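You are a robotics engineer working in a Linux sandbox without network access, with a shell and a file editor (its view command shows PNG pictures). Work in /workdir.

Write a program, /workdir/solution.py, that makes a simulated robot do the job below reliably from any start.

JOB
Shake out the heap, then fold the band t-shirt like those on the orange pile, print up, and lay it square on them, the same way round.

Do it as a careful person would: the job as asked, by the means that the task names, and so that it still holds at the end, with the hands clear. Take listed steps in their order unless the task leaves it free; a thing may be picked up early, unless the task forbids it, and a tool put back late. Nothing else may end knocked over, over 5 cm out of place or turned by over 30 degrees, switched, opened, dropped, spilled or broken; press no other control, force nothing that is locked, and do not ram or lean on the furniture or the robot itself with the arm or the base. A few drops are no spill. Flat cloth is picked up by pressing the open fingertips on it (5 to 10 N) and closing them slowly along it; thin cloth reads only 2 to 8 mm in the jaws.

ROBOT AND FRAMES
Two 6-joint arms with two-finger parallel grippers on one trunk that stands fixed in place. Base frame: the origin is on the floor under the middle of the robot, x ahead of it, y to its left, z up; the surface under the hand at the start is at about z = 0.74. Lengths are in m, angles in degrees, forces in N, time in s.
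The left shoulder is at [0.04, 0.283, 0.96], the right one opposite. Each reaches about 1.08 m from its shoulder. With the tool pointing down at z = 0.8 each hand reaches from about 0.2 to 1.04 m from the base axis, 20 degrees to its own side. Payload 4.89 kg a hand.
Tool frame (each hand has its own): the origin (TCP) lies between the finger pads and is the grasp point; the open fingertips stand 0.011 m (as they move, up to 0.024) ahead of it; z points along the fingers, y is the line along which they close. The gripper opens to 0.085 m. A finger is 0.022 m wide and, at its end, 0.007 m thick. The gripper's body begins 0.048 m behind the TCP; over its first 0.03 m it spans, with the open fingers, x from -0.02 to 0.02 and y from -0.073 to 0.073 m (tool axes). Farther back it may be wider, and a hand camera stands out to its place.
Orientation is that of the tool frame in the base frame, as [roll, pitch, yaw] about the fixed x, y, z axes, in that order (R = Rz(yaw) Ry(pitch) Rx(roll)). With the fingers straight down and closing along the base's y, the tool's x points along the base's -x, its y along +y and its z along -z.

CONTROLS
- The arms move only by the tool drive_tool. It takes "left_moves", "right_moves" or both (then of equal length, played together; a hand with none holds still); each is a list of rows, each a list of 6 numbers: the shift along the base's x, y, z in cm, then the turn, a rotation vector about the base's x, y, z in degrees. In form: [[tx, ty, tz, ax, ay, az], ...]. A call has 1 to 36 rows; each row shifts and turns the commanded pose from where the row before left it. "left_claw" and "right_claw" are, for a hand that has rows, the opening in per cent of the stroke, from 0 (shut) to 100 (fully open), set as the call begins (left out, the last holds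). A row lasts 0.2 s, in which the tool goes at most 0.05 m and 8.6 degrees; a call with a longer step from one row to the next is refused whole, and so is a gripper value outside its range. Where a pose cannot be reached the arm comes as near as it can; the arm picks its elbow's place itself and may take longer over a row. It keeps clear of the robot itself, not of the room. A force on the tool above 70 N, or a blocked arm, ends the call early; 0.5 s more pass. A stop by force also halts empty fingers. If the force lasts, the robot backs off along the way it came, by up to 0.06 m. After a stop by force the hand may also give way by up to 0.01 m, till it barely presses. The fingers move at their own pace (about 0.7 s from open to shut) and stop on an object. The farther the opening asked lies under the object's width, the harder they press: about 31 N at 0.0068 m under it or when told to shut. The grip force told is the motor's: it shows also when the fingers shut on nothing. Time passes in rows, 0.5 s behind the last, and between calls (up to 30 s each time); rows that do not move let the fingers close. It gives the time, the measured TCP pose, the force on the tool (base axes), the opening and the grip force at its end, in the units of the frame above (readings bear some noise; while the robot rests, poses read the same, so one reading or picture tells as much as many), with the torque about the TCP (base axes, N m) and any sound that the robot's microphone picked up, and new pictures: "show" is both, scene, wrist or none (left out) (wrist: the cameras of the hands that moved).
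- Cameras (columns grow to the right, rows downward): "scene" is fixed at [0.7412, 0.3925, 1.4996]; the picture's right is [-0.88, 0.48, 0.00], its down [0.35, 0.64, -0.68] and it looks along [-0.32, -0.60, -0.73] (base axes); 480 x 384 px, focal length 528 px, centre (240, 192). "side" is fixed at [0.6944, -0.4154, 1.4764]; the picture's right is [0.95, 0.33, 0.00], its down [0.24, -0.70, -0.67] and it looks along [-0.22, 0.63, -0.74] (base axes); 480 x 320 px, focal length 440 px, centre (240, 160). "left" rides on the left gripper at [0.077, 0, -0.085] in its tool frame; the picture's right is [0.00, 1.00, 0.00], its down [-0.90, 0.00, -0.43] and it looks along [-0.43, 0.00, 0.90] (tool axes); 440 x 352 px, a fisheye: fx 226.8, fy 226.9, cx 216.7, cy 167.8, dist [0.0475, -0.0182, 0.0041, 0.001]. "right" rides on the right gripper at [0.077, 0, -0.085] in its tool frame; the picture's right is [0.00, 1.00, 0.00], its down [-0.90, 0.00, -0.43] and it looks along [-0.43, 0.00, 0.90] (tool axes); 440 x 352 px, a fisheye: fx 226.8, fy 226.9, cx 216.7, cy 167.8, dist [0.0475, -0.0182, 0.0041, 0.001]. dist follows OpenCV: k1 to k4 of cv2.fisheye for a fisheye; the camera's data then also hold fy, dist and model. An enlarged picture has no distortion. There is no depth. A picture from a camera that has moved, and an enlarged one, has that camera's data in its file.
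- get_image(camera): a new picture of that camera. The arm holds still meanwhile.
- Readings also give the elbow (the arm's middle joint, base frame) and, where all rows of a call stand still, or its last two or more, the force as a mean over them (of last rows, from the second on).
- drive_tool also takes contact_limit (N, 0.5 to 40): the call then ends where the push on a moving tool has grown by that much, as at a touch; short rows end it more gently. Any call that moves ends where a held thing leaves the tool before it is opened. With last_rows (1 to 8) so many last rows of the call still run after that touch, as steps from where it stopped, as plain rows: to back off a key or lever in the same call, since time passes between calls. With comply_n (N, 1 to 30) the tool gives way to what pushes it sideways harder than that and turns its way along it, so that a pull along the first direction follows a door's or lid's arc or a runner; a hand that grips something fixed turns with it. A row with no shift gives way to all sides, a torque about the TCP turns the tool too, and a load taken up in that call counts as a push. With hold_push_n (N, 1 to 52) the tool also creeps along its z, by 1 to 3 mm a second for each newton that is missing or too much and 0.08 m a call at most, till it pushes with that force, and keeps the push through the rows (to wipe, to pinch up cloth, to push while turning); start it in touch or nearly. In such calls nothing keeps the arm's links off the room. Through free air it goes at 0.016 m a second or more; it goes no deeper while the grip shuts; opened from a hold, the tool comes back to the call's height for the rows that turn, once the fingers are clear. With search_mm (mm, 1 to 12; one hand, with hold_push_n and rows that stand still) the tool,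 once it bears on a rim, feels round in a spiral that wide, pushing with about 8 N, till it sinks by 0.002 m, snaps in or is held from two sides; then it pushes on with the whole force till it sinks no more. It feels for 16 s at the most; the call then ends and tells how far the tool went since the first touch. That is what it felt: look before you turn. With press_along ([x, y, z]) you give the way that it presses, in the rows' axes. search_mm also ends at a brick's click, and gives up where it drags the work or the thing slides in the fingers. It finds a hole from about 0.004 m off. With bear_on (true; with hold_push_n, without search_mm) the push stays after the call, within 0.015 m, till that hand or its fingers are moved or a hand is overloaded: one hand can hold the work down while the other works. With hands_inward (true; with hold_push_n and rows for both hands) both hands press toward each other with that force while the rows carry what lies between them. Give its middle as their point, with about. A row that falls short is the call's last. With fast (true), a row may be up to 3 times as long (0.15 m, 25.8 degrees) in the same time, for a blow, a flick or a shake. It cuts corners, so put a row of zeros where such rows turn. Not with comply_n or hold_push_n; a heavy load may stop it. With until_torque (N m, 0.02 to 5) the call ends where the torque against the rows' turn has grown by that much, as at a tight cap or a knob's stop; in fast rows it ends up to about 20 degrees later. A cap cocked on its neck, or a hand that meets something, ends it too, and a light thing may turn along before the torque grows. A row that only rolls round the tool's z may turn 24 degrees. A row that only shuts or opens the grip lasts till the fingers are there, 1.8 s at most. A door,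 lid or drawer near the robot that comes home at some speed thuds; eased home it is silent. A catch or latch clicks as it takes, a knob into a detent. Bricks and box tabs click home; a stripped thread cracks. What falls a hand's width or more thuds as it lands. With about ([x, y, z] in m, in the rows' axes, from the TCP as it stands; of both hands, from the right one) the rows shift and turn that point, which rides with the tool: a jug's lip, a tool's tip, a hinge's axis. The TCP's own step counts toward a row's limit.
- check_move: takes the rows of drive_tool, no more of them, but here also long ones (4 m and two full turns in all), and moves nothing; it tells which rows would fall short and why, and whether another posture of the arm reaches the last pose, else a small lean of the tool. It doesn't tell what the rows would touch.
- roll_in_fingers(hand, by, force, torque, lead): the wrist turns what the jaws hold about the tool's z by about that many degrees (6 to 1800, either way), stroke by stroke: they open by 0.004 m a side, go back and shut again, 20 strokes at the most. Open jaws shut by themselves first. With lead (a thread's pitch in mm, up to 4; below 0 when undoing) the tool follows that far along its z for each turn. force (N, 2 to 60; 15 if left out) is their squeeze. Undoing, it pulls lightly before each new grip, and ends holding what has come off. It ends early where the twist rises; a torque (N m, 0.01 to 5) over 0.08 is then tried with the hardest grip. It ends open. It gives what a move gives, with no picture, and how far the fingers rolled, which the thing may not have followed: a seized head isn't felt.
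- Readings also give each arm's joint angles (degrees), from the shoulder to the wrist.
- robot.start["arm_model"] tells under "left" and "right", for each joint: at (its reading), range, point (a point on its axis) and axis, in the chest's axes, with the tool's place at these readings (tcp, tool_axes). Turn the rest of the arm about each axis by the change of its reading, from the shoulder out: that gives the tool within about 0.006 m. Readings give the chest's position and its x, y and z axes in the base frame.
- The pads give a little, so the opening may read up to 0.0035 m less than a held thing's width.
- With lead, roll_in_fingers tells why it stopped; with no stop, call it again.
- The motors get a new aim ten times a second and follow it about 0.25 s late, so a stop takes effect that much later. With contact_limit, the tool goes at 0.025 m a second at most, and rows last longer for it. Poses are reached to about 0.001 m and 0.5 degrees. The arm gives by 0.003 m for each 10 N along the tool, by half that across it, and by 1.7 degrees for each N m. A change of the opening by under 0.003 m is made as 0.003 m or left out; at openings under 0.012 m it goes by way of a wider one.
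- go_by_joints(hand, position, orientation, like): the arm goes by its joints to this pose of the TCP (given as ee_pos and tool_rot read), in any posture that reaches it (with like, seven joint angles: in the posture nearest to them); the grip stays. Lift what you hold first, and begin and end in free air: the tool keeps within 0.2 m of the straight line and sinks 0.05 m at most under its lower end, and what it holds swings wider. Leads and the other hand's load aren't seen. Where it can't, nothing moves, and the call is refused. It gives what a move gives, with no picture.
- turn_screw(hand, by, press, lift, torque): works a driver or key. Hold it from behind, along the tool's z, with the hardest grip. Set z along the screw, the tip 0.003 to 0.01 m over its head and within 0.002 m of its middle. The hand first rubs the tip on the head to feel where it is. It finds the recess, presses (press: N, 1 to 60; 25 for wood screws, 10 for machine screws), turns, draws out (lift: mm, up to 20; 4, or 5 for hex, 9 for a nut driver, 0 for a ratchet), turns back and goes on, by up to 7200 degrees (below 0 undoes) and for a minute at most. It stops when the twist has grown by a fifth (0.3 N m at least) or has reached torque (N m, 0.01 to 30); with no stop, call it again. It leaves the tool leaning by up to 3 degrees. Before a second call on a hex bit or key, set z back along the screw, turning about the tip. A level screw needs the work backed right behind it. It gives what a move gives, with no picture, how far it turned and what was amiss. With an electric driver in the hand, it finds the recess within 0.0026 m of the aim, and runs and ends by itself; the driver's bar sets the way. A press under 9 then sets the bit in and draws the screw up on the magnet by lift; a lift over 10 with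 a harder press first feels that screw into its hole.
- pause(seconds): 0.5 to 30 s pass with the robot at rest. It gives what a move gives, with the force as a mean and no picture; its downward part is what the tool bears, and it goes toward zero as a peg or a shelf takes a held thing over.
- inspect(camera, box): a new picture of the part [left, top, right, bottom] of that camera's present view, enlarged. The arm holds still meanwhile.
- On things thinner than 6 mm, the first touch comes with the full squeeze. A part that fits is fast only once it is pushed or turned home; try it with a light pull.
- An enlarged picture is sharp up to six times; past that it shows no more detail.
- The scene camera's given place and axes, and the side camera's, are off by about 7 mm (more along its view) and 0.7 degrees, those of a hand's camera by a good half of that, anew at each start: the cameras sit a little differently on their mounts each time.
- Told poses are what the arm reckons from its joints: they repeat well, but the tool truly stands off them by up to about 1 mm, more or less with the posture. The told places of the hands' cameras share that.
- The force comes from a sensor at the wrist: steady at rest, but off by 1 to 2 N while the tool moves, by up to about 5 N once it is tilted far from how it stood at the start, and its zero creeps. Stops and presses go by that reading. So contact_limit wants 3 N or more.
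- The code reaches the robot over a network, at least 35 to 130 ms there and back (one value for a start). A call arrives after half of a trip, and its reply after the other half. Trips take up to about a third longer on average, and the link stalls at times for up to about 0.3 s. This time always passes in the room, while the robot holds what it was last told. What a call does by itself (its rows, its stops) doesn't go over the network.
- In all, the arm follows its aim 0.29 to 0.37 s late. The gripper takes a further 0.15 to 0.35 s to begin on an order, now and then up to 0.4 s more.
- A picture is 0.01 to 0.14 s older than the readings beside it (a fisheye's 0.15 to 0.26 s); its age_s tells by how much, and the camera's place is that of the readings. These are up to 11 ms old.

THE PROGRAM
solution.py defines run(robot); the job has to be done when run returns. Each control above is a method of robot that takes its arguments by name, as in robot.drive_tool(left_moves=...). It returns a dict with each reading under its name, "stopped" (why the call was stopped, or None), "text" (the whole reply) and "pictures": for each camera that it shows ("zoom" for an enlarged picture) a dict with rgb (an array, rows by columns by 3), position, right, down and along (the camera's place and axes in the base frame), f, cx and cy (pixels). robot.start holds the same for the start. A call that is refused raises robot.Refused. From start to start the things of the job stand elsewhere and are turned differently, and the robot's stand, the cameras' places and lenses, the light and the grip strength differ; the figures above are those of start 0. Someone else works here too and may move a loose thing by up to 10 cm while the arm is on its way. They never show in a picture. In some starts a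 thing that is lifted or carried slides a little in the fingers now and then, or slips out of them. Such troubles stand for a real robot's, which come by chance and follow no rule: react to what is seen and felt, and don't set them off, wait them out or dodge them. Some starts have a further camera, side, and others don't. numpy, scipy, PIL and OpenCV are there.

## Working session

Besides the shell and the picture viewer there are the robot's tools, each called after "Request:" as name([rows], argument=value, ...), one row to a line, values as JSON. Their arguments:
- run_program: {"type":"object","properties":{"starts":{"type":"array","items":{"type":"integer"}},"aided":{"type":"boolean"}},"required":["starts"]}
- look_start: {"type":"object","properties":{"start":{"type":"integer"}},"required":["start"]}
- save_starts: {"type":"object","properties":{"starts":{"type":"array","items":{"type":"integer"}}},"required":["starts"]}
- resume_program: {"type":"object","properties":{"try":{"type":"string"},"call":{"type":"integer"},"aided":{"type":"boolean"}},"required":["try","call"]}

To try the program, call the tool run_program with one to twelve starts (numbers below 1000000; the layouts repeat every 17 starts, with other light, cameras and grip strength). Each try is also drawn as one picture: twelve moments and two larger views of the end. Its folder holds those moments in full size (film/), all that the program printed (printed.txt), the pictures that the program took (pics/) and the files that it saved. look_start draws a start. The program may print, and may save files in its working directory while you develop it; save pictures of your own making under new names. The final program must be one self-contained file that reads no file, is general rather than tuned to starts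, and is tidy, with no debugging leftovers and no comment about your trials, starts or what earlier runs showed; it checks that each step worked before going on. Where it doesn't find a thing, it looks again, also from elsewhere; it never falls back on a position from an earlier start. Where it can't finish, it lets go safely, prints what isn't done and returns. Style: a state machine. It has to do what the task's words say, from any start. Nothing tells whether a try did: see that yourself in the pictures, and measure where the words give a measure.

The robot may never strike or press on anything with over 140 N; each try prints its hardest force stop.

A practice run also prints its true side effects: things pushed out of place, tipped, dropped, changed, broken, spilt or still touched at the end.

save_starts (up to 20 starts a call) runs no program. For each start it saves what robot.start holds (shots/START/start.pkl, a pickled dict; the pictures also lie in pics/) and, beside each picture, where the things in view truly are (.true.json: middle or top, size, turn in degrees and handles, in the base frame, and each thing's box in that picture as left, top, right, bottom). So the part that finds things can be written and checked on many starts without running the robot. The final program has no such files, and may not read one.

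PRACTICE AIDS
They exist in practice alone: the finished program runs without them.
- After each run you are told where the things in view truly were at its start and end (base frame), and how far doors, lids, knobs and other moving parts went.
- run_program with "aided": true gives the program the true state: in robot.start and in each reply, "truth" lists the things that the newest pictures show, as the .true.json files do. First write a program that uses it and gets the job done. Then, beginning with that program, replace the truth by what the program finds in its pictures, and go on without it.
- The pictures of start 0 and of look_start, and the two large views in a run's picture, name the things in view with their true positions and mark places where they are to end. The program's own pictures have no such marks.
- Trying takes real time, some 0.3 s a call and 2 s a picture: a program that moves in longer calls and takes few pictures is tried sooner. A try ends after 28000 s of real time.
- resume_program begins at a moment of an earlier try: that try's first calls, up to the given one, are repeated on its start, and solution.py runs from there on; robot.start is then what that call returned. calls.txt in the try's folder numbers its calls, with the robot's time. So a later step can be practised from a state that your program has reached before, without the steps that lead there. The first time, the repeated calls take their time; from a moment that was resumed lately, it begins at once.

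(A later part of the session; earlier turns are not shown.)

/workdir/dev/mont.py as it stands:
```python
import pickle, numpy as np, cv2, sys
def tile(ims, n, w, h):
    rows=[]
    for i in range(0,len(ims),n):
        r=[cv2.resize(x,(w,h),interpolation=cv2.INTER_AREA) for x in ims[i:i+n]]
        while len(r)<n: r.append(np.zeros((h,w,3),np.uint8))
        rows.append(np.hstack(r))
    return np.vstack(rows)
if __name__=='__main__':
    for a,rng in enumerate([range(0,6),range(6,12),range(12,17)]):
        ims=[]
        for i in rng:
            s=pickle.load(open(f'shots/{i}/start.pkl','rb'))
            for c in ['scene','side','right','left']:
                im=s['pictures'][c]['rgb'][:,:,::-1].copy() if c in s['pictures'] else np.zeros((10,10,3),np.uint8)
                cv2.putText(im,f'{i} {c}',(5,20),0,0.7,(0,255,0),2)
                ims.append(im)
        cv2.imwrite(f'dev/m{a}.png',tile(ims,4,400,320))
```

```bash
cd /workdir; cat dev/m.py dev/sel.py dev/o.py dev/o2.py dev/geo.py; ls runs/005_start4 runs/005_start4/pics runs/005_start4/film; cat runs/005_start4/log.txt | cut -c1-260
```

```text
import sys,cv2,numpy as np,os
from mont import tile
out=sys.argv[1]; n=int(sys.argv[2]); w=int(sys.argv[3]); fs=sys.argv[4:]
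ims=[]
for f in fs:
    im=cv2.imread(f)
    if im is None: continue
    h=int(w*0.8); sc=min(w/im.shape[1],h/im.shape[0]); im=cv2.resize(im,None,fx=sc,fy=sc,interpolation=cv2.INTER_AREA if sc<1 else cv2.INTER_CUBIC)
    c=np.zeros((h,w,3),np.uint8); c[:im.shape[0],:im.shape[1]]=im[:h,:w]
    lab=f.replace('runs/','').replace('/pics','').replace('_start','s').replace('.png','').replace('/film','')
    cv2.putText(c,lab,(3,12),0,0.42,(0,255,0),1); ims.append(c)
cv2.imwrite(out,tile(ims,n,w,int(w*0.8)))
import sys,glob,os
# usage: sel.py run kind index starts...
run,kind,idx=sys.argv[1:4]
for k in sys.argv[4:]:
    fs=sorted(glob.glob(f'runs/{run}_start{k}/pics/*_{kind}.png'))
    for i in idx.split(','):
        try: print(fs[int(i)])
        except IndexError: pass
import sys,cv2,numpy as np,json
from geo import *
from mont import tile
# o.py out ncols cx cy half res files...
out=sys.argv[1]; n=int(sys.argv[2]); cx,cy,half,res=map(float,sys.argv[3:7]); ims=[]
for f in sys.argv[7:]:
    try: c=load(f)
    except Exception as e: continue
    im=ortho(c,cx,cy,half,res)
    cv2.putText(im,f.replace('runs/','').replace('/pics','').replace('_start','s').replace('.png',''),(30,24),0,0.45,(0,255,255),1); ims.append(im)
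cv2.imwrite(out,tile(ims,n,ims[0].shape[1],ims[0].shape[0]))
import sys,cv2,numpy as np,json,glob
from geo import *
from mont import tile
from lib1 import LAY
# o2.py out ncols run zoomidx u v half res starts...   (table frame centre)
out=sys.argv[1]; n=int(sys.argv[2]); run=sys.argv[3]; idx=[int(i) for i in sys.argv[4].split(',')]; u,v,half,res=map(float,sys.argv[5:9]); ims=[]
for i in idx:
  for k in map(int,sys.argv[9:]):
    fs=sorted(glob.glob(f'runs/{run}_start{k}/pics/*_zoom.png'))
    try: f=fs[i]
    except IndexError: continue
    c=load(f); _,X,Y=LAY[k%17]; c['position']=c['position']-[X,Y,0]
    im=ortho(c,u,v,half,res)
    cv2.putText(im,f.replace('runs/','').replace('/pics','').replace('_start','s').replace('.png',''),(30,24),0,0.45,(0,255,255),1); ims.append(im)
cv2.imwrite(out,tile(ims,n,ims[0].shape[1],ims[0].shape[0]))
import json,cv2,numpy as np
def load(f):
    c=json.load(open(f.replace('.png','.json')))
    c={k:(np.array(v) if isinstance(v,list) else v) for k,v in c.items()}; c['rgb']=cv2.imread(f)[:,:,::-1].copy(); return c
def project(c,P):
    d=P-c['position']; x=d@c['right']; y=d@c['down']; z=d@c['along']
    if c.get('model')=='fisheye':
        r=np.hypot(x,y)+1e-9; t=np.arctan2(r,z); k=c['dist']
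        td=t*(1+k[0]*t**2+k[1]*t**4+k[2]*t**6+k[3]*t**8)
        return c['cx']+c['f']*td*x/r, c['cy']+c['fy']*td*y/r, t<1.3
    return c['cx']+c['f']*x/z, c['cy']+c['f']*y/z, z>0
def ortho(c,cx,cy,half,res,z=0.745,grid=0.1):
    X,Y=np.meshgrid(np.arange(cx+half,cx-half,-res),np.arange(cy+half,cy-half,-res),indexing='ij')
    u,v,ok=project(c,np.dstack([X,Y,np.full_like(X,z)]))
    im=cv2.remap(c['rgb'],u.astype('f'),v.astype('f'),cv2.INTER_CUBIC); im[~ok]=0
    im=im[:,:,::-1].copy()
    if grid:
        for g in np.arange(-1.5,1.5,grid):
            for h in np.arange(-1.5,1.5,grid):
                cv2.circle(im,(int((cy+half-h)/res),int((cx+half-g)/res)),1,(0,255,0),-1)
            cv2.putText(im,f'{g:.1f}',(0,int((cx+half-g)/res)),0,0.35,(0,255,0)); cv2.putText(im,f'{g:.1f}',(int((cy+half-g)/res)-10,10),0,0.35,(0,255,0))
    return im
runs/005_start4:
calls.txt
film
film.png
log.txt
pics
printed.txt
solution.py

runs/005_start4/film:
00_0s.png
01_11s.png
02_24s.png
03_35s.png
04_44s.png
05_55s.png
06_64s.png
07_71s.png
08_86s.png
09_97s.png
10_107s.png
11_111s.png

runs/005_start4/pics:
000_left.json
000_left.png
000_right.json
000_right.png
000_scene.json
000_scene.png
000_side.json
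000_side.png
001_left.json
001_left.png
001_right.json
001_right.png
008_left.json
008_left.png
008_right.json
008_right.png
009_right.json
009_right.png
012_right.json
012_right.png
014_left.json
014_left.png
014_right.json
014_right.png
019_left.json
019_left.png
020_left.json
020_left.png
023_left.json
023_left.png
026_left.json
026_left.png
026_right.json
026_right.png
026_scene.json
026_scene.png
027_left.json
027_left.png
027_right.json
027_right.png
027_scene.json
027_scene.png
028_left.json
028_left.png
028_right.json
028_right.png
031_left.json
031_left.png
031_right.json
031_right.png
031_scene.json
031_scene.png
032_zoom.json
032_zoom.png
033_left.json
033_left.png
033_right.json
033_right.png
035_left.json
035_left.png
035_right.json
035_right.png
037_left.json
037_left.png
037_right.json
037_right.png
040_left.json
040_left.png
040_right.json
040_right.png
040_scene.json
040_scene.png
041_zoom.json
041_zoom.png
043_left.json
043_left.png
043_right.json
043_right.png
046_left.json
046_left.png
046_right.json
046_right.png
047_left.json
047_left.png
047_right.json
047_right.png
051_left.json
051_left.png
051_right.json
051_right.png
051_scene.json
051_scene.png
052_zoom.json
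052_zoom.png
053_left.json
053_left.png
053_right.json
053_right.png
056_left.json
056_left.png
057_left.json
057_left.png
057_scene.json
057_scene.png
058_left.json
058_left.png
058_scene.json
058_scene.png
060_left.json
060_left.png
060_scene.json
060_scene.png
061_zoom.json
061_zoom.png
4 ('along', 'two', 'L', 'across')
[1] survey n4 clk 1.9 (+1.9) real 5 | l [0.5534, 0.399, 1.3044] e1 F[-0.2, -0.2, 0.1] op 0.0851 ff 0.0 | r [0.6026, -0.1511, 1.3056] e1 F[-0.1, -0.8, 0.2] op 0.0851 ff 0.1 
      T {'centre': [0.692, -0.106, 0.784], 'corners': [[0.573, -0.163, 0.742], [0.75, -0.187, 0.802], [0.783, -0.037, 0.743], [0.565, -0.007, 0.747]], 'top_z': 0.885, 'own_corners': [[0.708, -0.013, 0.744], [0.708, -0.121, 0.742], [0.587, 0.003, 0.752], [0.767
pile [0.44773486 0.53633557] 10.007979393005373 0.3501774474637515 0.2740594720713422
  pinch {'left': [0.597, -0.008, 0.74, -46.071, 0.0]}
[2] over n6 clk 3.9 (+2.0) real 2 | l [0.5967, -0.0087, 0.8327] e1 F[0.3, -0.2, -0.4] op 0.0474 ff 0.1 | r [0.4994, -0.5516, 1.1727] e2 F[0.5, -1.0, -0.4] op 0.0851 ff 0.1 
[3] down n4 clk 5.4 (+1.5) real 19 | l [0.5984, -0.0074, 0.7652] e2 F[0.1, -0.2, 4.0] op 0.0477 ff 0.3 
[4] close n1 clk 8.3 (+2.9) real 80 | l [0.5989, -0.0073, 0.7672] e4 F[0.6, -0.2, 8.1] op 0.0033 ff 24.0 
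[5] lift n11 clk 11.3 (+3.0) real 96 | l [0.5562, -0.0465, 1.5742] e1 F[-1.3, 0.2, -2.2] op 0.0033 ff 23.7 
[6] tail n10 clk 14.2 (+2.9) real 56 | l [0.7209, 0.5617, 1.1726] e2 F[0.3, -0.5, -0.9] op 0.0033 ff 23.9 | r [0.5697, -0.0357, 1.1443] e1 F[-0.4, -0.3, -0.5] op 0.0851 ff 0.1 
      T {'centre': [0.679, 0.339, 0.838], 'corners': [[0.544, 0.111, 0.742], [0.663, 0.04, 0.746], [0.76, 0.54, 1.055], [0.725, 0.584, 1.157]], 'top_z': 1.169, 'own_corners': [[0.646, 0.033, 0.759], [0.62, 0.278, 0.751], [0.725, 0.584, 1.157], [0.558, 0.135, 0
  pinch {'right': [0.649, 0.051, 0.74, 81.939, 0.0]}
[7] over n4 clk 15.7 (+1.5) real 22 | r [0.6482, 0.0509, 0.8335] e0 F[-0.1, -0.9, 0.8] op 0.0474 ff 0.0 
      T {'centre': [0.68, 0.338, 0.839], 'corners': [[0.543, 0.112, 0.747], [0.663, 0.04, 0.746], [0.762, 0.535, 1.051], [0.724, 0.584, 1.158]], 'top_z': 1.171, 'own_corners': [[0.646, 0.033, 0.759], [0.62, 0.278, 0.751], [0.724, 0.584, 1.158], [0.558, 0.135, 
[8] down n4 clk 17.2 (+1.5) real 19 | r [0.6489, 0.0505, 0.7629] e1 F[-0.4, -0.5, 1.2] op 0.0474 ff 0.2 
[9] close n1 clk 18.7 (+1.5) real 23 | r [0.6486, 0.051, 0.7653] e2 F[-1.1, -0.4, 4.5] op 0.0044 ff 24.1 
      T {'centre': [0.68, 0.338, 0.839], 'corners': [[0.544, 0.112, 0.747], [0.644, 0.025, 0.763], [0.76, 0.539, 1.057], [0.724, 0.583, 1.158]], 'top_z': 1.17, 'own_corners': [[0.644, 0.025, 0.763], [0.62, 0.278, 0.751], [0.724, 0.583, 1.158], [0.558, 0.135, 0
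[10] diag n9 clk 21.2 (+2.5) real 46 | l [0.54, 0.3796, 1.3033] e0 F[-0.8, -0.6, -1.1] op 0.0033 ff 24.1 | r [0.5403, -0.3395, 1.3024] e1 F[-0.6, -0.4, -0.3] op 0.0044 ff 23.6 
[11] stretch n1 clk 23.5 (+2.3) real 30 | l [0.54, 0.4187, 1.3035] e1 F[-0.1, -2.7, -0.6] op 0.0033 ff 23.6 | r [0.54, -0.3793, 1.3033] e1 F[-0.6, 2.1, -0.5] op 0.0044 ff 24.3 
      T {'centre': [0.539, 0.028, 1.137], 'corners': [[0.539, -0.406, 1.301], [0.539, -0.406, 1.301], [0.545, 0.441, 1.286], [0.545, 0.441, 1.286]], 'top_z': 1.309, 'own_corners': [[0.539, -0.406, 1.301], [0.547, -0.054, 0.987], [0.545, 0.441, 1.286], [0.533, 
span 0.8
[12] lay diag n12 clk 27.4 (+3.9) real 61 | l [0.7996, 0.3446, 0.8444] e1 F[-0.2, -0.1, 0.1] op 0.0033 ff 23.7 | r [0.8695, -0.3251, 0.804] e1 F[0.1, -0.8, 0.3] op 0.0044 ff 23.9 
[13] open n1 clk 29.5 (+2.1) real 29 | l [0.8005, 0.3439, 0.8443] e2 F[-0.3, 0.1, 0.1] op 0.0462 ff 0.1 
[14] look n7 clk 31.6 (+2.1) real 37 | l [0.5924, 0.0498, 1.1743] e1 F[0.0, 0.2, -0.1] op 0.0851 ff 0.0 
      T {'centre': [0.747, 0.031, 0.751], 'corners': [[0.648, 0.311, 0.742], [0.507, -0.146, 0.75], [0.869, -0.352, 0.802], [0.874, 0.33, 0.754]], 'top_z': 0.81, 'own_corners': [[0.869, -0.352, 0.802], [0.684, -0.052, 0.742], [0.874, 0.33, 0.754], [0.514, -0.1
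shoulder edge 0.05036391185132878
  pinch {'left': [0.545, 0.117, 0.74, -50.732, 0.0]}
[15] over n4 clk 33.2 (+1.6) real 37 | l [0.5453, 0.1167, 0.8353] e2 F[0.2, 0.0, 0.6] op 0.0474 ff 0.0 
      T {'centre': [0.747, 0.031, 0.751], 'corners': [[0.648, 0.311, 0.742], [0.507, -0.146, 0.75], [0.869, -0.352, 0.803], [0.874, 0.33, 0.754]], 'top_z': 0.811, 'own_corners': [[0.869, -0.352, 0.803], [0.684, -0.052, 0.742], [0.874, 0.33, 0.754], [0.514, -0.
[16] down n4 clk 34.8 (+1.6) real 33 | l [0.5453, 0.1167, 0.7635] e1 F[-0.4, 0.2, 3.3] op 0.0477 ff 0.7 
[17] close n1 clk 37.5 (+2.7) real 64 | l [0.5467, 0.117, 0.7659] e3 F[0.6, 1.3, 9.2] op 0.0041 ff 23.6 
      T {'centre': [0.741, 0.031, 0.751], 'corners': [[0.631, 0.302, 0.742], [0.498, -0.131, 0.75], [0.869, -0.352, 0.802], [0.798, 0.382, 0.751]], 'top_z': 0.81, 'own_corners': [[0.869, -0.352, 0.802], [0.684, -0.053, 0.742], [0.857, 0.328, 0.755], [0.504, -0
[18] side n10 clk 41.0 (+3.5) real 79 | l [0.4905, 0.1548, 1.3127] e1 F[-0.2, -0.3, -1.0] op 0.0041 ff 23.6 | r [0.4907, -0.355, 1.3931] e1 F[-0.5, 0.3, 0.0] op 0.0044 ff 23.8 
[19] stretch n2 clk 44.3 (+3.3) real 56 | l [0.4902, 0.2191, 1.3123] e1 F[-0.6, -2.8, -0.7] op 0.0041 ff 23.9 | r [0.4911, -0.4201, 1.3925] e1 F[-0.9, 2.2, -1.5] op 0.0044 ff 24.9 
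      T {'centre': [0.494, -0.068, 1.145], 'corners': [[0.498, 0.267, 1.25], [0.491, -0.447, 1.391], [0.491, -0.447, 1.391], [0.498, 0.267, 1.25]], 'top_z': 1.399, 'own_corners': [[0.491, -0.447, 1.391], [0.479, -0.414, 0.963], [0.508, 0.108, 0.812], [0.48, 0.
span 0.64
[20] shake n11 clk 47.2 (+2.9) real 72 | l [0.2499, 0.2168, 1.3123] e1 F[-0.2, -1.9, -0.6] op 0.0041 ff 24.0 | r [0.2511, -0.4174, 1.392] e2 F[0.4, 0.4, -0.7] op 0.0044 ff 24.0 
      T {'centre': [0.238, -0.071, 1.144], 'corners': [[0.217, 0.262, 1.095], [0.251, -0.445, 1.391], [0.323, -0.402, 0.981], [0.252, 0.264, 1.249]], 'top_z': 1.399, 'own_corners': [[0.251, -0.445, 1.391], [0.312, -0.407, 0.967], [0.128, 0.094, 0.833], [0.24, 
[21] lay n18 clk 51.5 (+4.3) real 119 | l [0.821, 0.2167, 0.7733] e1 F[-0.2, -1.5, 0.8] op 0.0041 ff 23.0 | r [0.7462, -0.4168, 0.7798] e1 F[-0.1, 0.7, 0.7] op 0.0044 ff 23.4 
      T {'centre': [0.661, -0.063, 0.746], 'corners': [[0.351, 0.131, 0.741], [0.471, -0.41, 0.745], [0.802, -0.408, 0.742], [0.819, 0.249, 0.741]], 'top_z': 0.787, 'own_corners': [[0.746, -0.444, 0.779], [0.471, -0.41, 0.745], [0.351, 0.131, 0.741], [0.667, 0
[22] open n1 clk 54.6 (+3.1) real 56 | l [0.8208, 0.2168, 0.7724] e1 F[-0.4, 0.0, 0.0] op 0.0474 ff 0.0 | r [0.7455, -0.4176, 0.7798] e1 F[-0.1, -0.6, 0.8] op 0.0466 ff 0.0 
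[23] look n8 clk 57.4 (+2.8) real 10 | l [0.5408, 0.3198, 1.2728] e1 F[-0.3, 0.0, -0.2] op 0.0851 ff 0.0 | r [0.5401, -0.1002, 1.3028] e0 F[-0.2, -1.0, 0.9] op 0.0847 ff 0.1 
      T {'centre': [0.662, -0.062, 0.745], 'corners': [[0.471, -0.41, 0.745], [0.805, -0.405, 0.743], [0.832, 0.233, 0.755], [0.351, 0.131, 0.741]], 'top_z': 0.778, 'own_corners': [[0.73, -0.426, 0.745], [0.471, -0.41, 0.745], [0.351, 0.131, 0.741], [0.666, 0.
[24] zoom right
flat [ 0.465 -0.415] [ 0.801 -0.412] [0.831 0.233] [0.327 0.11 ] 87.33699923393286
r {'left': np.float64(0.20974097126227648), 'right': np.float64(0.04949776472370271)}
  pinch {'left': [0.343, 0.074, 0.74, -12.663, 0.0], 'right': [0.482, -0.398, 0.74, 32.337, 0.0]}
[25] over n6 clk 59.4 (+2.0) real 4 | l [0.3432, 0.0738, 0.8335] e1 F[-0.6, 0.0, 0.3] op 0.0474 ff 0.1 | r [0.4817, -0.3968, 0.8333] e1 F[-0.2, -0.4, 0.7] op 0.0466 ff 0.0 
      T {'centre': [0.662, -0.062, 0.745], 'corners': [[0.471, -0.41, 0.745], [0.805, -0.405, 0.743], [0.832, 0.233, 0.755], [0.351, 0.131, 0.741]], 'top_z': 0.778, 'own_corners': [[0.73, -0.426, 0.745], [0.471, -0.41, 0.745], [0.351, 0.131, 0.741], [0.666, 0.
[26] down n4 clk 60.9 (+1.5) real 12 | l [0.3444, 0.0741, 0.7634] e1 F[-1.6, 0.1, 4.4] op 0.0474 ff 0.1 | r [0.4827, -0.3988, 0.7634] e1 F[-1.0, -1.9, 3.8] op 0.0474 ff 0.2 
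[27] close n1 clk 63.6 (+2.7) real 59 | l [0.3445, 0.074, 0.7665] e3 F[0.1, -0.3, 3.6] op 0.0022 ff 23.7 | r [0.4826, -0.3982, 0.7653] e2 F[-9.7, 2.3, 37.2] op 0.003 ff 23.5 
      T {'centre': [0.659, -0.068, 0.746], 'corners': [[0.344, 0.109, 0.741], [0.477, -0.402, 0.744], [0.804, -0.408, 0.745], [0.824, 0.23, 0.752]], 'top_z': 0.777, 'own_corners': [[0.728, -0.427, 0.744], [0.484, -0.398, 0.755], [0.344, 0.109, 0.741], [0.661, 
[28] fold2 n14 clk 67.1 (+3.5) real 70 | l [0.7069, 0.0572, 0.7804] e1 F[-0.9, 0.1, 1.2] op 0.0022 ff 23.6 | r [0.5246, -0.4, 0.78] e0 F[-1.0, 0.1, 0.5] op 0.003 ff 23.9 
      T {'centre': [0.669, -0.076, 0.749], 'corners': [[0.519, -0.404, 0.759], [0.76, -0.413, 0.762], [0.786, 0.224, 0.75], [0.565, 0.239, 0.747]], 'top_z': 0.778, 'own_corners': [[0.684, -0.425, 0.745], [0.526, -0.4, 0.769], [0.699, 0.029, 0.757], [0.622, 0.0
[29] open n1 clk 69.0 (+1.9) real 37 | l [0.7067, 0.0574, 0.7794] e1 F[-0.1, 0.2, 0.5] op 0.0462 ff 0.2 | r [0.5247, -0.4001, 0.7799] e0 F[-0.9, -0.6, -0.6] op 0.0466 ff 0.1 
[30] look n7 clk 71.1 (+2.1) real 38 | l [0.5598, 0.3198, 1.2727] e1 F[-0.7, 0.3, -0.2] op 0.0851 ff 0.1 | r [0.5598, -0.1019, 1.3027] e2 F[-0.8, -1.8, 0.5] op 0.0851 ff 0.1 
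      T {'centre': [0.669, -0.076, 0.748], 'corners': [[0.519, -0.408, 0.755], [0.76, -0.412, 0.762], [0.786, 0.224, 0.75], [0.565, 0.239, 0.746]], 'top_z': 0.782, 'own_corners': [[0.684, -0.425, 0.745], [0.519, -0.408, 0.755], [0.69, 0.033, 0.756], [0.622, 0.
[31] zoom right
strip [ 0.64469586 -0.08096429] 86.3086166381836 0.6763036307623067 0.28247725119706335
far right shift 0 worst 0.9485822818767284
[32] near n4 clk 73.6 (+2.5) real 2 | l [0.5733, 0.3619, 0.9751] e1 F[0.2, 0.2, -0.5] op 0.0851 ff 0.1 | r [0.755, 0.0833, 0.9756] e1 F[0.2, -0.3, 0.9] op 0.0851 ff 0.0 
  pinch {'right': [0.761, 0.214, 0.741, -3.691, 15.0], 'left': [0.583, 0.231, 0.741, -3.691, 25.0]}
[33] over n2 clk 75.5 (+1.9) real 3 | l [0.5734, 0.2323, 0.8364] e0 F[-0.3, 0.1, -0.6] op 0.0474 ff 0.0 | r [0.7554, 0.2138, 0.8371] e1 F[0.0, -0.8, 0.6] op 0.0474 ff 0.0 
      T {'centre': [0.669, -0.076, 0.748], 'corners': [[0.519, -0.408, 0.755], [0.76, -0.412, 0.762], [0.786, 0.224, 0.75], [0.565, 0.239, 0.746]], 'top_z': 0.782, 'own_corners': [[0.684, -0.425, 0.745], [0.519, -0.408, 0.755], [0.69, 0.033, 0.756], [0.622, 0.
[34] down n4 clk 77.9 (+2.4) real 35 | l [0.5738, 0.2317, 0.7669] e0 F[0.1, -0.4, 1.6] op 0.0477 ff 0.4 | r [0.7553, 0.2138, 0.7655] e1 F[0.9, -0.2, 1.4] op 0.0477 ff 0.4 
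[35] close n1 clk 81.5 (+3.6) real 90 | l [0.5738, 0.2315, 0.7687] e2 F[0.1, -0.2, 4.5] op 0.003 ff 23.7 | r [0.7551, 0.2133, 0.7677] e2 F[-0.2, -1.8, 6.1] op 0.0041 ff 23.7 
      T {'centre': [0.668, -0.063, 0.748], 'corners': [[0.516, -0.397, 0.759], [0.756, -0.412, 0.75], [0.791, 0.221, 0.746], [0.596, 0.262, 0.746]], 'top_z': 0.784, 'own_corners': [[0.684, -0.419, 0.745], [0.516, -0.397, 0.759], [0.688, 0.049, 0.756], [0.621, 
[36] fold3 n19 clk 86.2 (+4.7) real 137 | l [0.5343, -0.3842, 0.7903] e1 F[-0.1, 0.0, 0.2] op 0.003 ff 23.6 | r [0.7225, -0.3901, 0.7873] e1 F[-1.0, -1.5, 2.1] op 0.0041 ff 23.9 
      T {'centre': [0.652, -0.247, 0.755], 'corners': [[0.53, -0.396, 0.761], [0.767, -0.397, 0.748], [0.787, -0.12, 0.77], [0.526, -0.096, 0.757]], 'top_z': 0.795, 'own_corners': [[0.682, -0.412, 0.745], [0.522, -0.386, 0.75], [0.537, -0.22, 0.752], [0.648, -
[37] open n1 clk 87.7 (+1.5) real 37 | l [0.5341, -0.3842, 0.7906] e0 F[-0.5, -0.2, -0.2] op 0.0466 ff 0.1 | r [0.7229, -0.3903, 0.787] e1 F[-0.8, -0.5, 1.1] op 0.0466 ff 0.0 
[38] away n3 clk 89.1 (+1.4) real 25 | l [0.5323, -0.4032, 0.9219] e0 F[-0.7, 0.2, -0.2] op 0.0466 ff 0.1 | r [0.7212, -0.4104, 0.917] e1 F[-0.4, -0.7, 0.5] op 0.0466 ff 0.1 
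[39] look n7 clk 92.1 (+3.0) real 13 | l [0.541, 0.199, 1.223] e1 F[-0.6, 0.0, 0.0] op 0.0851 ff 0.2 | r [0.5599, -0.2503, 1.2221] e1 F[-0.6, -1.0, 0.4] op 0.0847 ff 0.0 
      T {'centre': [0.653, -0.247, 0.755], 'corners': [[0.552, -0.449, 0.742], [0.767, -0.399, 0.749], [0.787, -0.117, 0.78], [0.526, -0.095, 0.755]], 'top_z': 0.793, 'own_corners': [[0.68, -0.409, 0.744], [0.525, -0.379, 0.751], [0.537, -0.219, 0.752], [0.649
[40] zoom right
pack [ 0.64102051 -0.27523236] -94.39871215820314 0.35111659369604464 0.2883021245273598
  pinch {'left': [0.653, -0.118, 0.743, -4.399, 0.0]}
[41] over n5 clk 94.7 (+2.6) real 4 | l [0.654, -0.1191, 0.8357] e1 F[-0.8, 0.1, -0.3] op 0.0551 ff 0.0 | r [0.4511, -0.6194, 1.1232] e1 F[-0.4, -1.1, 0.8] op 0.0851 ff 0.0 
      T {'centre': [0.653, -0.247, 0.755], 'corners': [[0.552, -0.449, 0.742], [0.767, -0.399, 0.749], [0.787, -0.117, 0.78], [0.526, -0.095, 0.755]], 'top_z': 0.793, 'own_corners': [[0.68, -0.409, 0.744], [0.525, -0.379, 0.751], [0.537, -0.219, 0.752], [0.649
[42] down n4 clk 97.1 (+2.4) real 25 | l [0.653, -0.1174, 0.7665] e1 F[-0.3, 0.0, 0.5] op 0.0551 ff 0.3 
[43] close n1 clk 99.6 (+2.5) real 62 | l [0.6525, -0.1176, 0.7682] e2 F[0.7, -1.0, 3.2] op 0.0044 ff 23.7 
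      T {'centre': [0.653, -0.241, 0.755], 'corners': [[0.536, -0.416, 0.761], [0.765, -0.397, 0.751], [0.782, -0.11, 0.777], [0.533, -0.087, 0.755]], 'top_z': 0.791, 'own_corners': [[0.679, -0.407, 0.747], [0.528, -0.377, 0.753], [0.538, -0.215, 0.752], [0.65
[44] raise n18 clk 103.9 (+4.3) real 101 | l [0.8038, 0.6015, 0.9717] e3 F[0.1, -0.1, -1.2] op 0.0041 ff 23.8 
      T {'centre': [0.824, 0.575, 0.819], 'corners': [[0.708, 0.554, 0.784], [0.836, 0.394, 0.748], [0.981, 0.52, 0.749], [0.786, 0.714, 0.884]], 'top_z': 0.97, 'own_corners': [[0.935, 0.487, 0.747], [0.782, 0.447, 0.751], [0.737, 0.557, 0.806], [0.83, 0.58, 0
[45] lay n12 clk 107.0 (+3.1) real 81 | l [0.2991, 0.5092, 0.8179] e7 F[1.6, 0.6, 0.4] op 0.0041 ff 23.6 left hand out of reach, approached as far as the arm can: row 12 (row 12: the arm would meet the robot's body; short by 0.006 m and 0.0 degrees) 
      T {'centre': [0.443, 0.528, 0.796], 'corners': [[0.307, 0.643, 0.802], [0.32, 0.394, 0.789], [0.615, 0.449, 0.813], [0.598, 0.633, 0.795]], 'top_z': 0.838, 'own_corners': [[0.603, 0.543, 0.798], [0.607, 0.452, 0.795], [0.449, 0.422, 0.792], [0.383, 0.514
[46] open n1 clk 108.5 (+1.5) real 24 | l [0.2989, 0.509, 0.8176] e0 F[0.1, 0.0, 0.1] op 0.0551 ff 0.0 
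[47] look n8 clk 110.8 (+2.3) real 8 | l [0.4684, 0.5352, 1.2248] e2 F[-0.3, -0.2, -0.1] op 0.0851 ff 0.0 
      T {'centre': [0.443, 0.529, 0.796], 'corners': [[0.307, 0.644, 0.802], [0.32, 0.394, 0.788], [0.616, 0.448, 0.811], [0.598, 0.634, 0.795]], 'top_z': 0.838, 'own_corners': [[0.603, 0.544, 0.798], [0.607, 0.452, 0.794], [0.449, 0.422, 0.792], [0.385, 0.515
[48] zoom left
```

View /workdir/runs/005_start4/film.png

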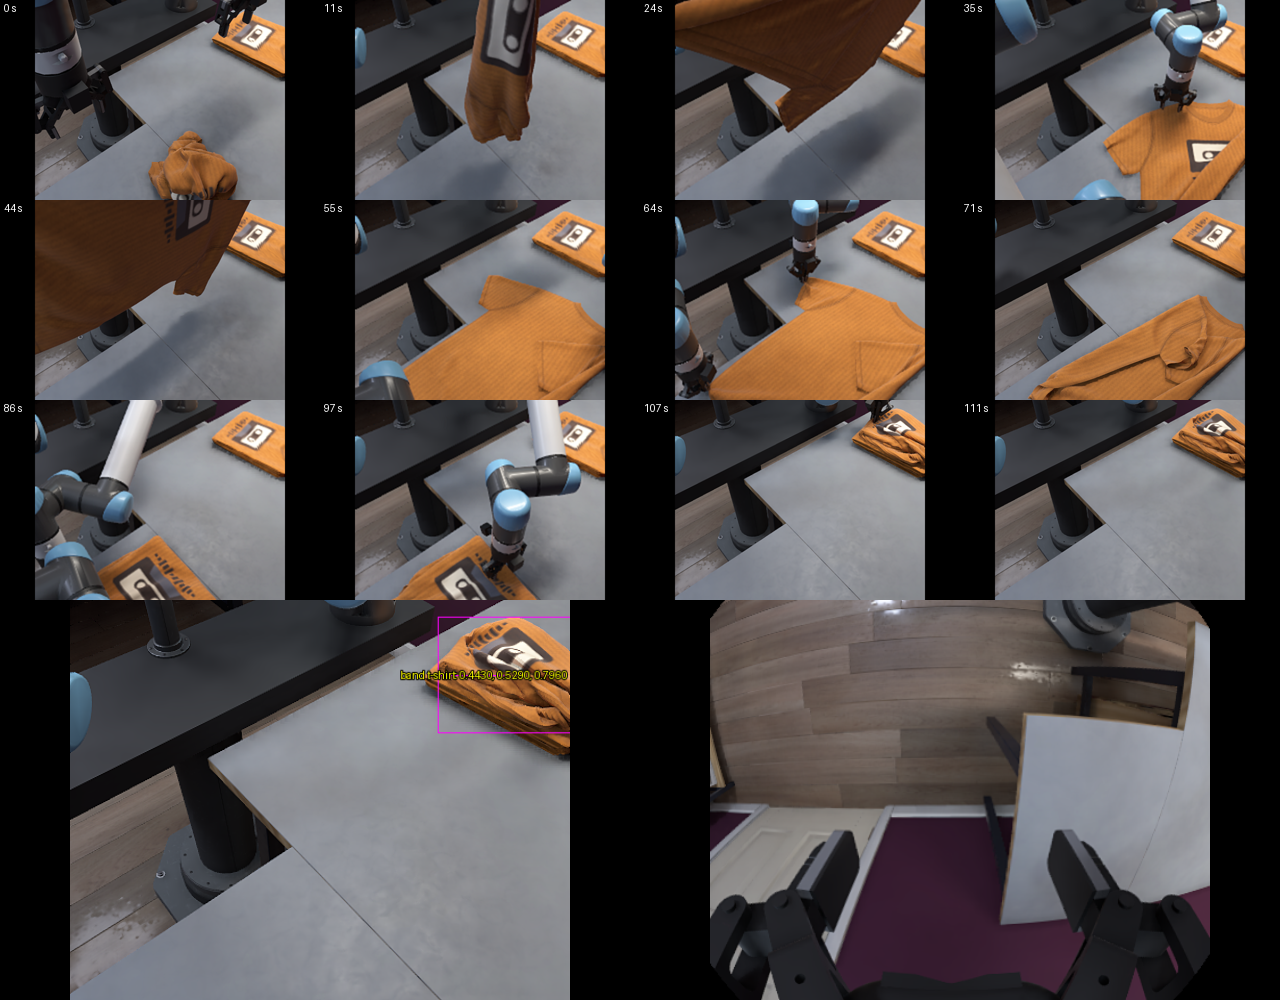

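```bash
cd /workdir; export PYTHONPATH=dev; python dev/o2.py dev/v.png 4 005 0,1,2 0.17 -0.02 0.45 0.0024 4 5 2 10; python dev/o2.py dev/m0.png 4 005 3 0.0 0.62 0.3 0.0016 4 5 15 2 0 7 10 3; cat runs/005_start4/printed.txt
```

```text
4 ('along', 'two', 'L', 'across')
final [ 0.005 -0.003] -2 0.349 0.275 pile 0.35 0.274 clock 110.8Traceback (most recent call last):
  File "/workdir/dev/o2.py", line 1, in <module>
    import sys,cv2,numpy as np,json,glob
ModuleNotFoundError: No module named 'cv2'
Traceback (most recent call last):
  File "/workdir/dev/o2.py", line 1, in <module>
    import sys,cv2,numpy as np,json,glob
ModuleNotFoundError: No module named 'cv2'
```

View /workdir/dev/v.png

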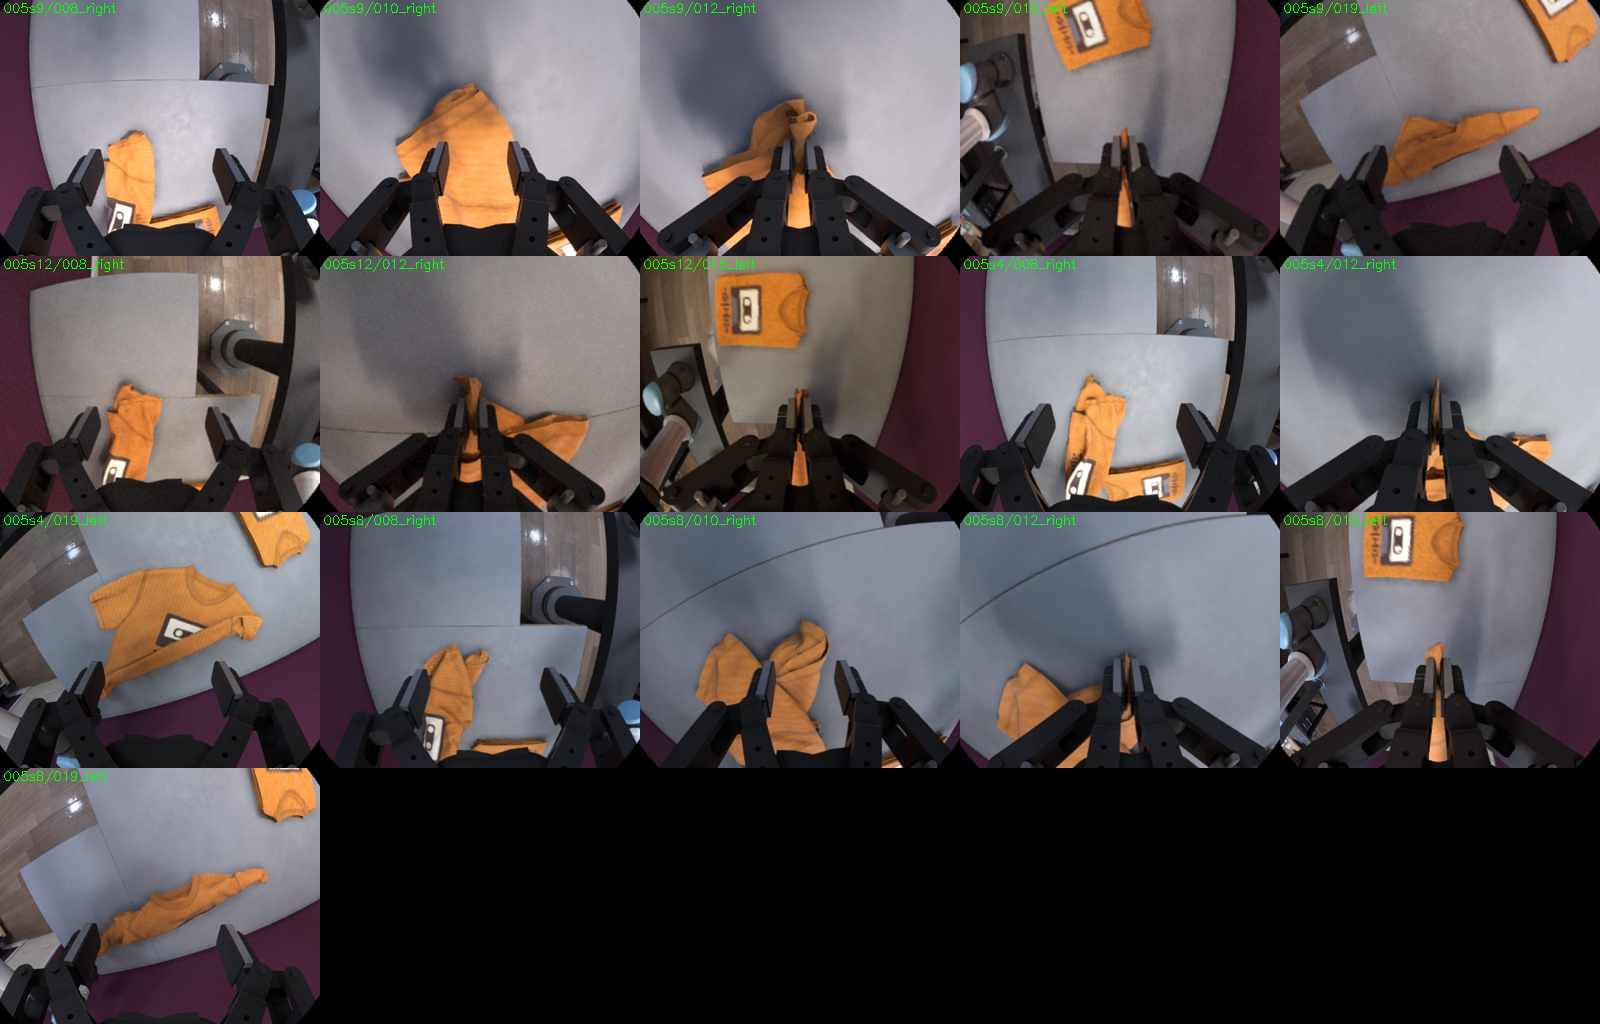

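View /workdir/dev/m0.png

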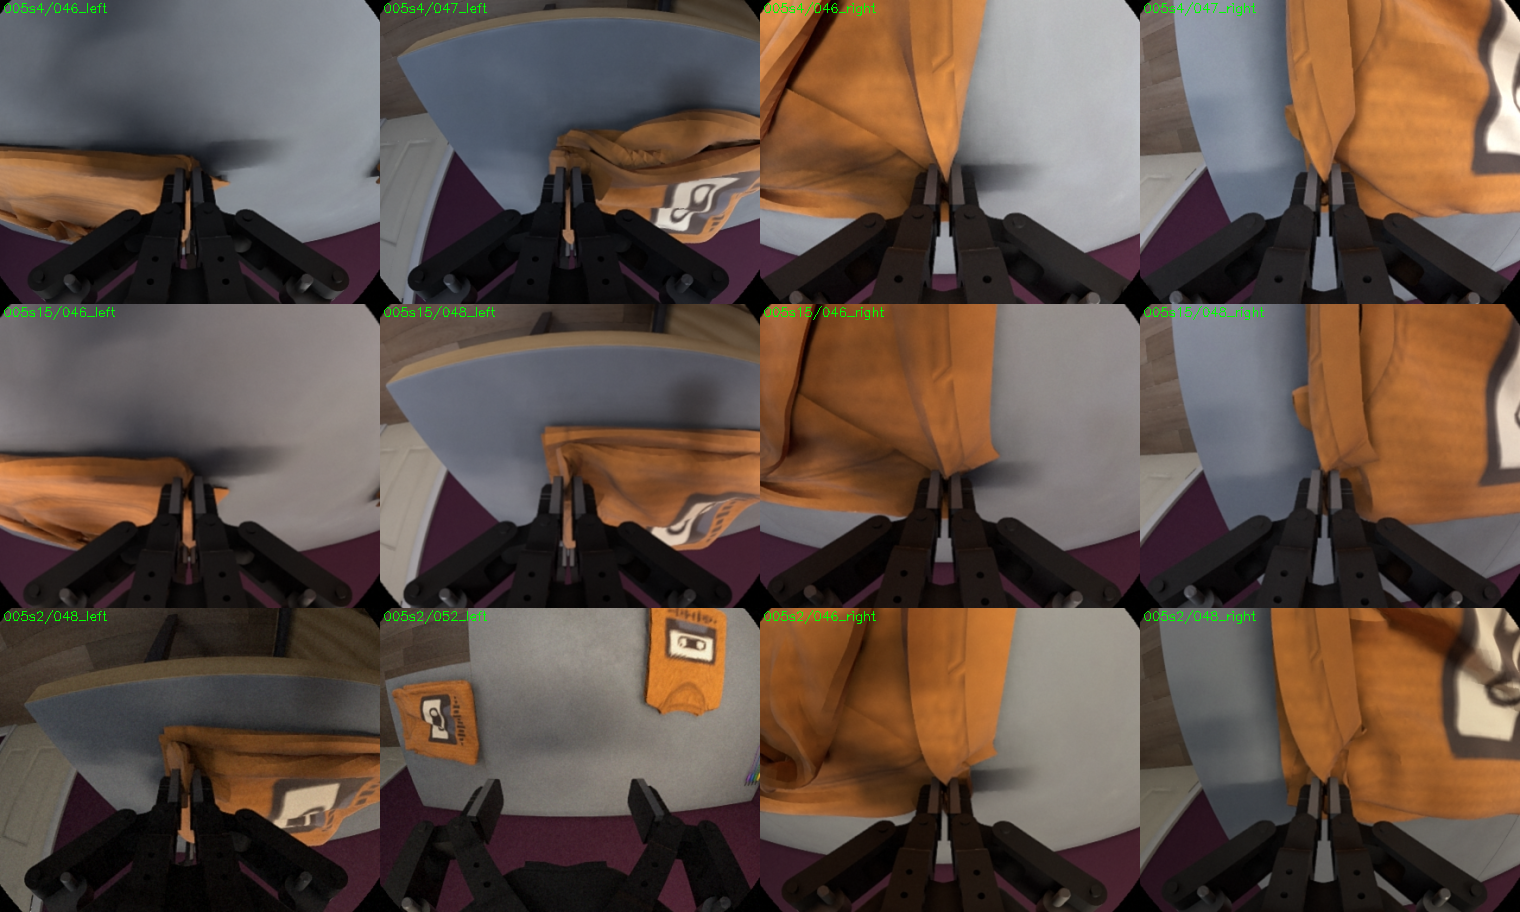

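```bash
cd /workdir; echo $PYTHONPATH; python dev/o2.py dev/v.png 4 005 0,1,2 0.17 -0.02 0.45 0.0024 4 5 2 10; python dev/o2.py dev/m0.png 4 005 3 0.0 0.62 0.3 0.0016 4 5 15 2 0 7 10 3
```

```text
(no output)
```

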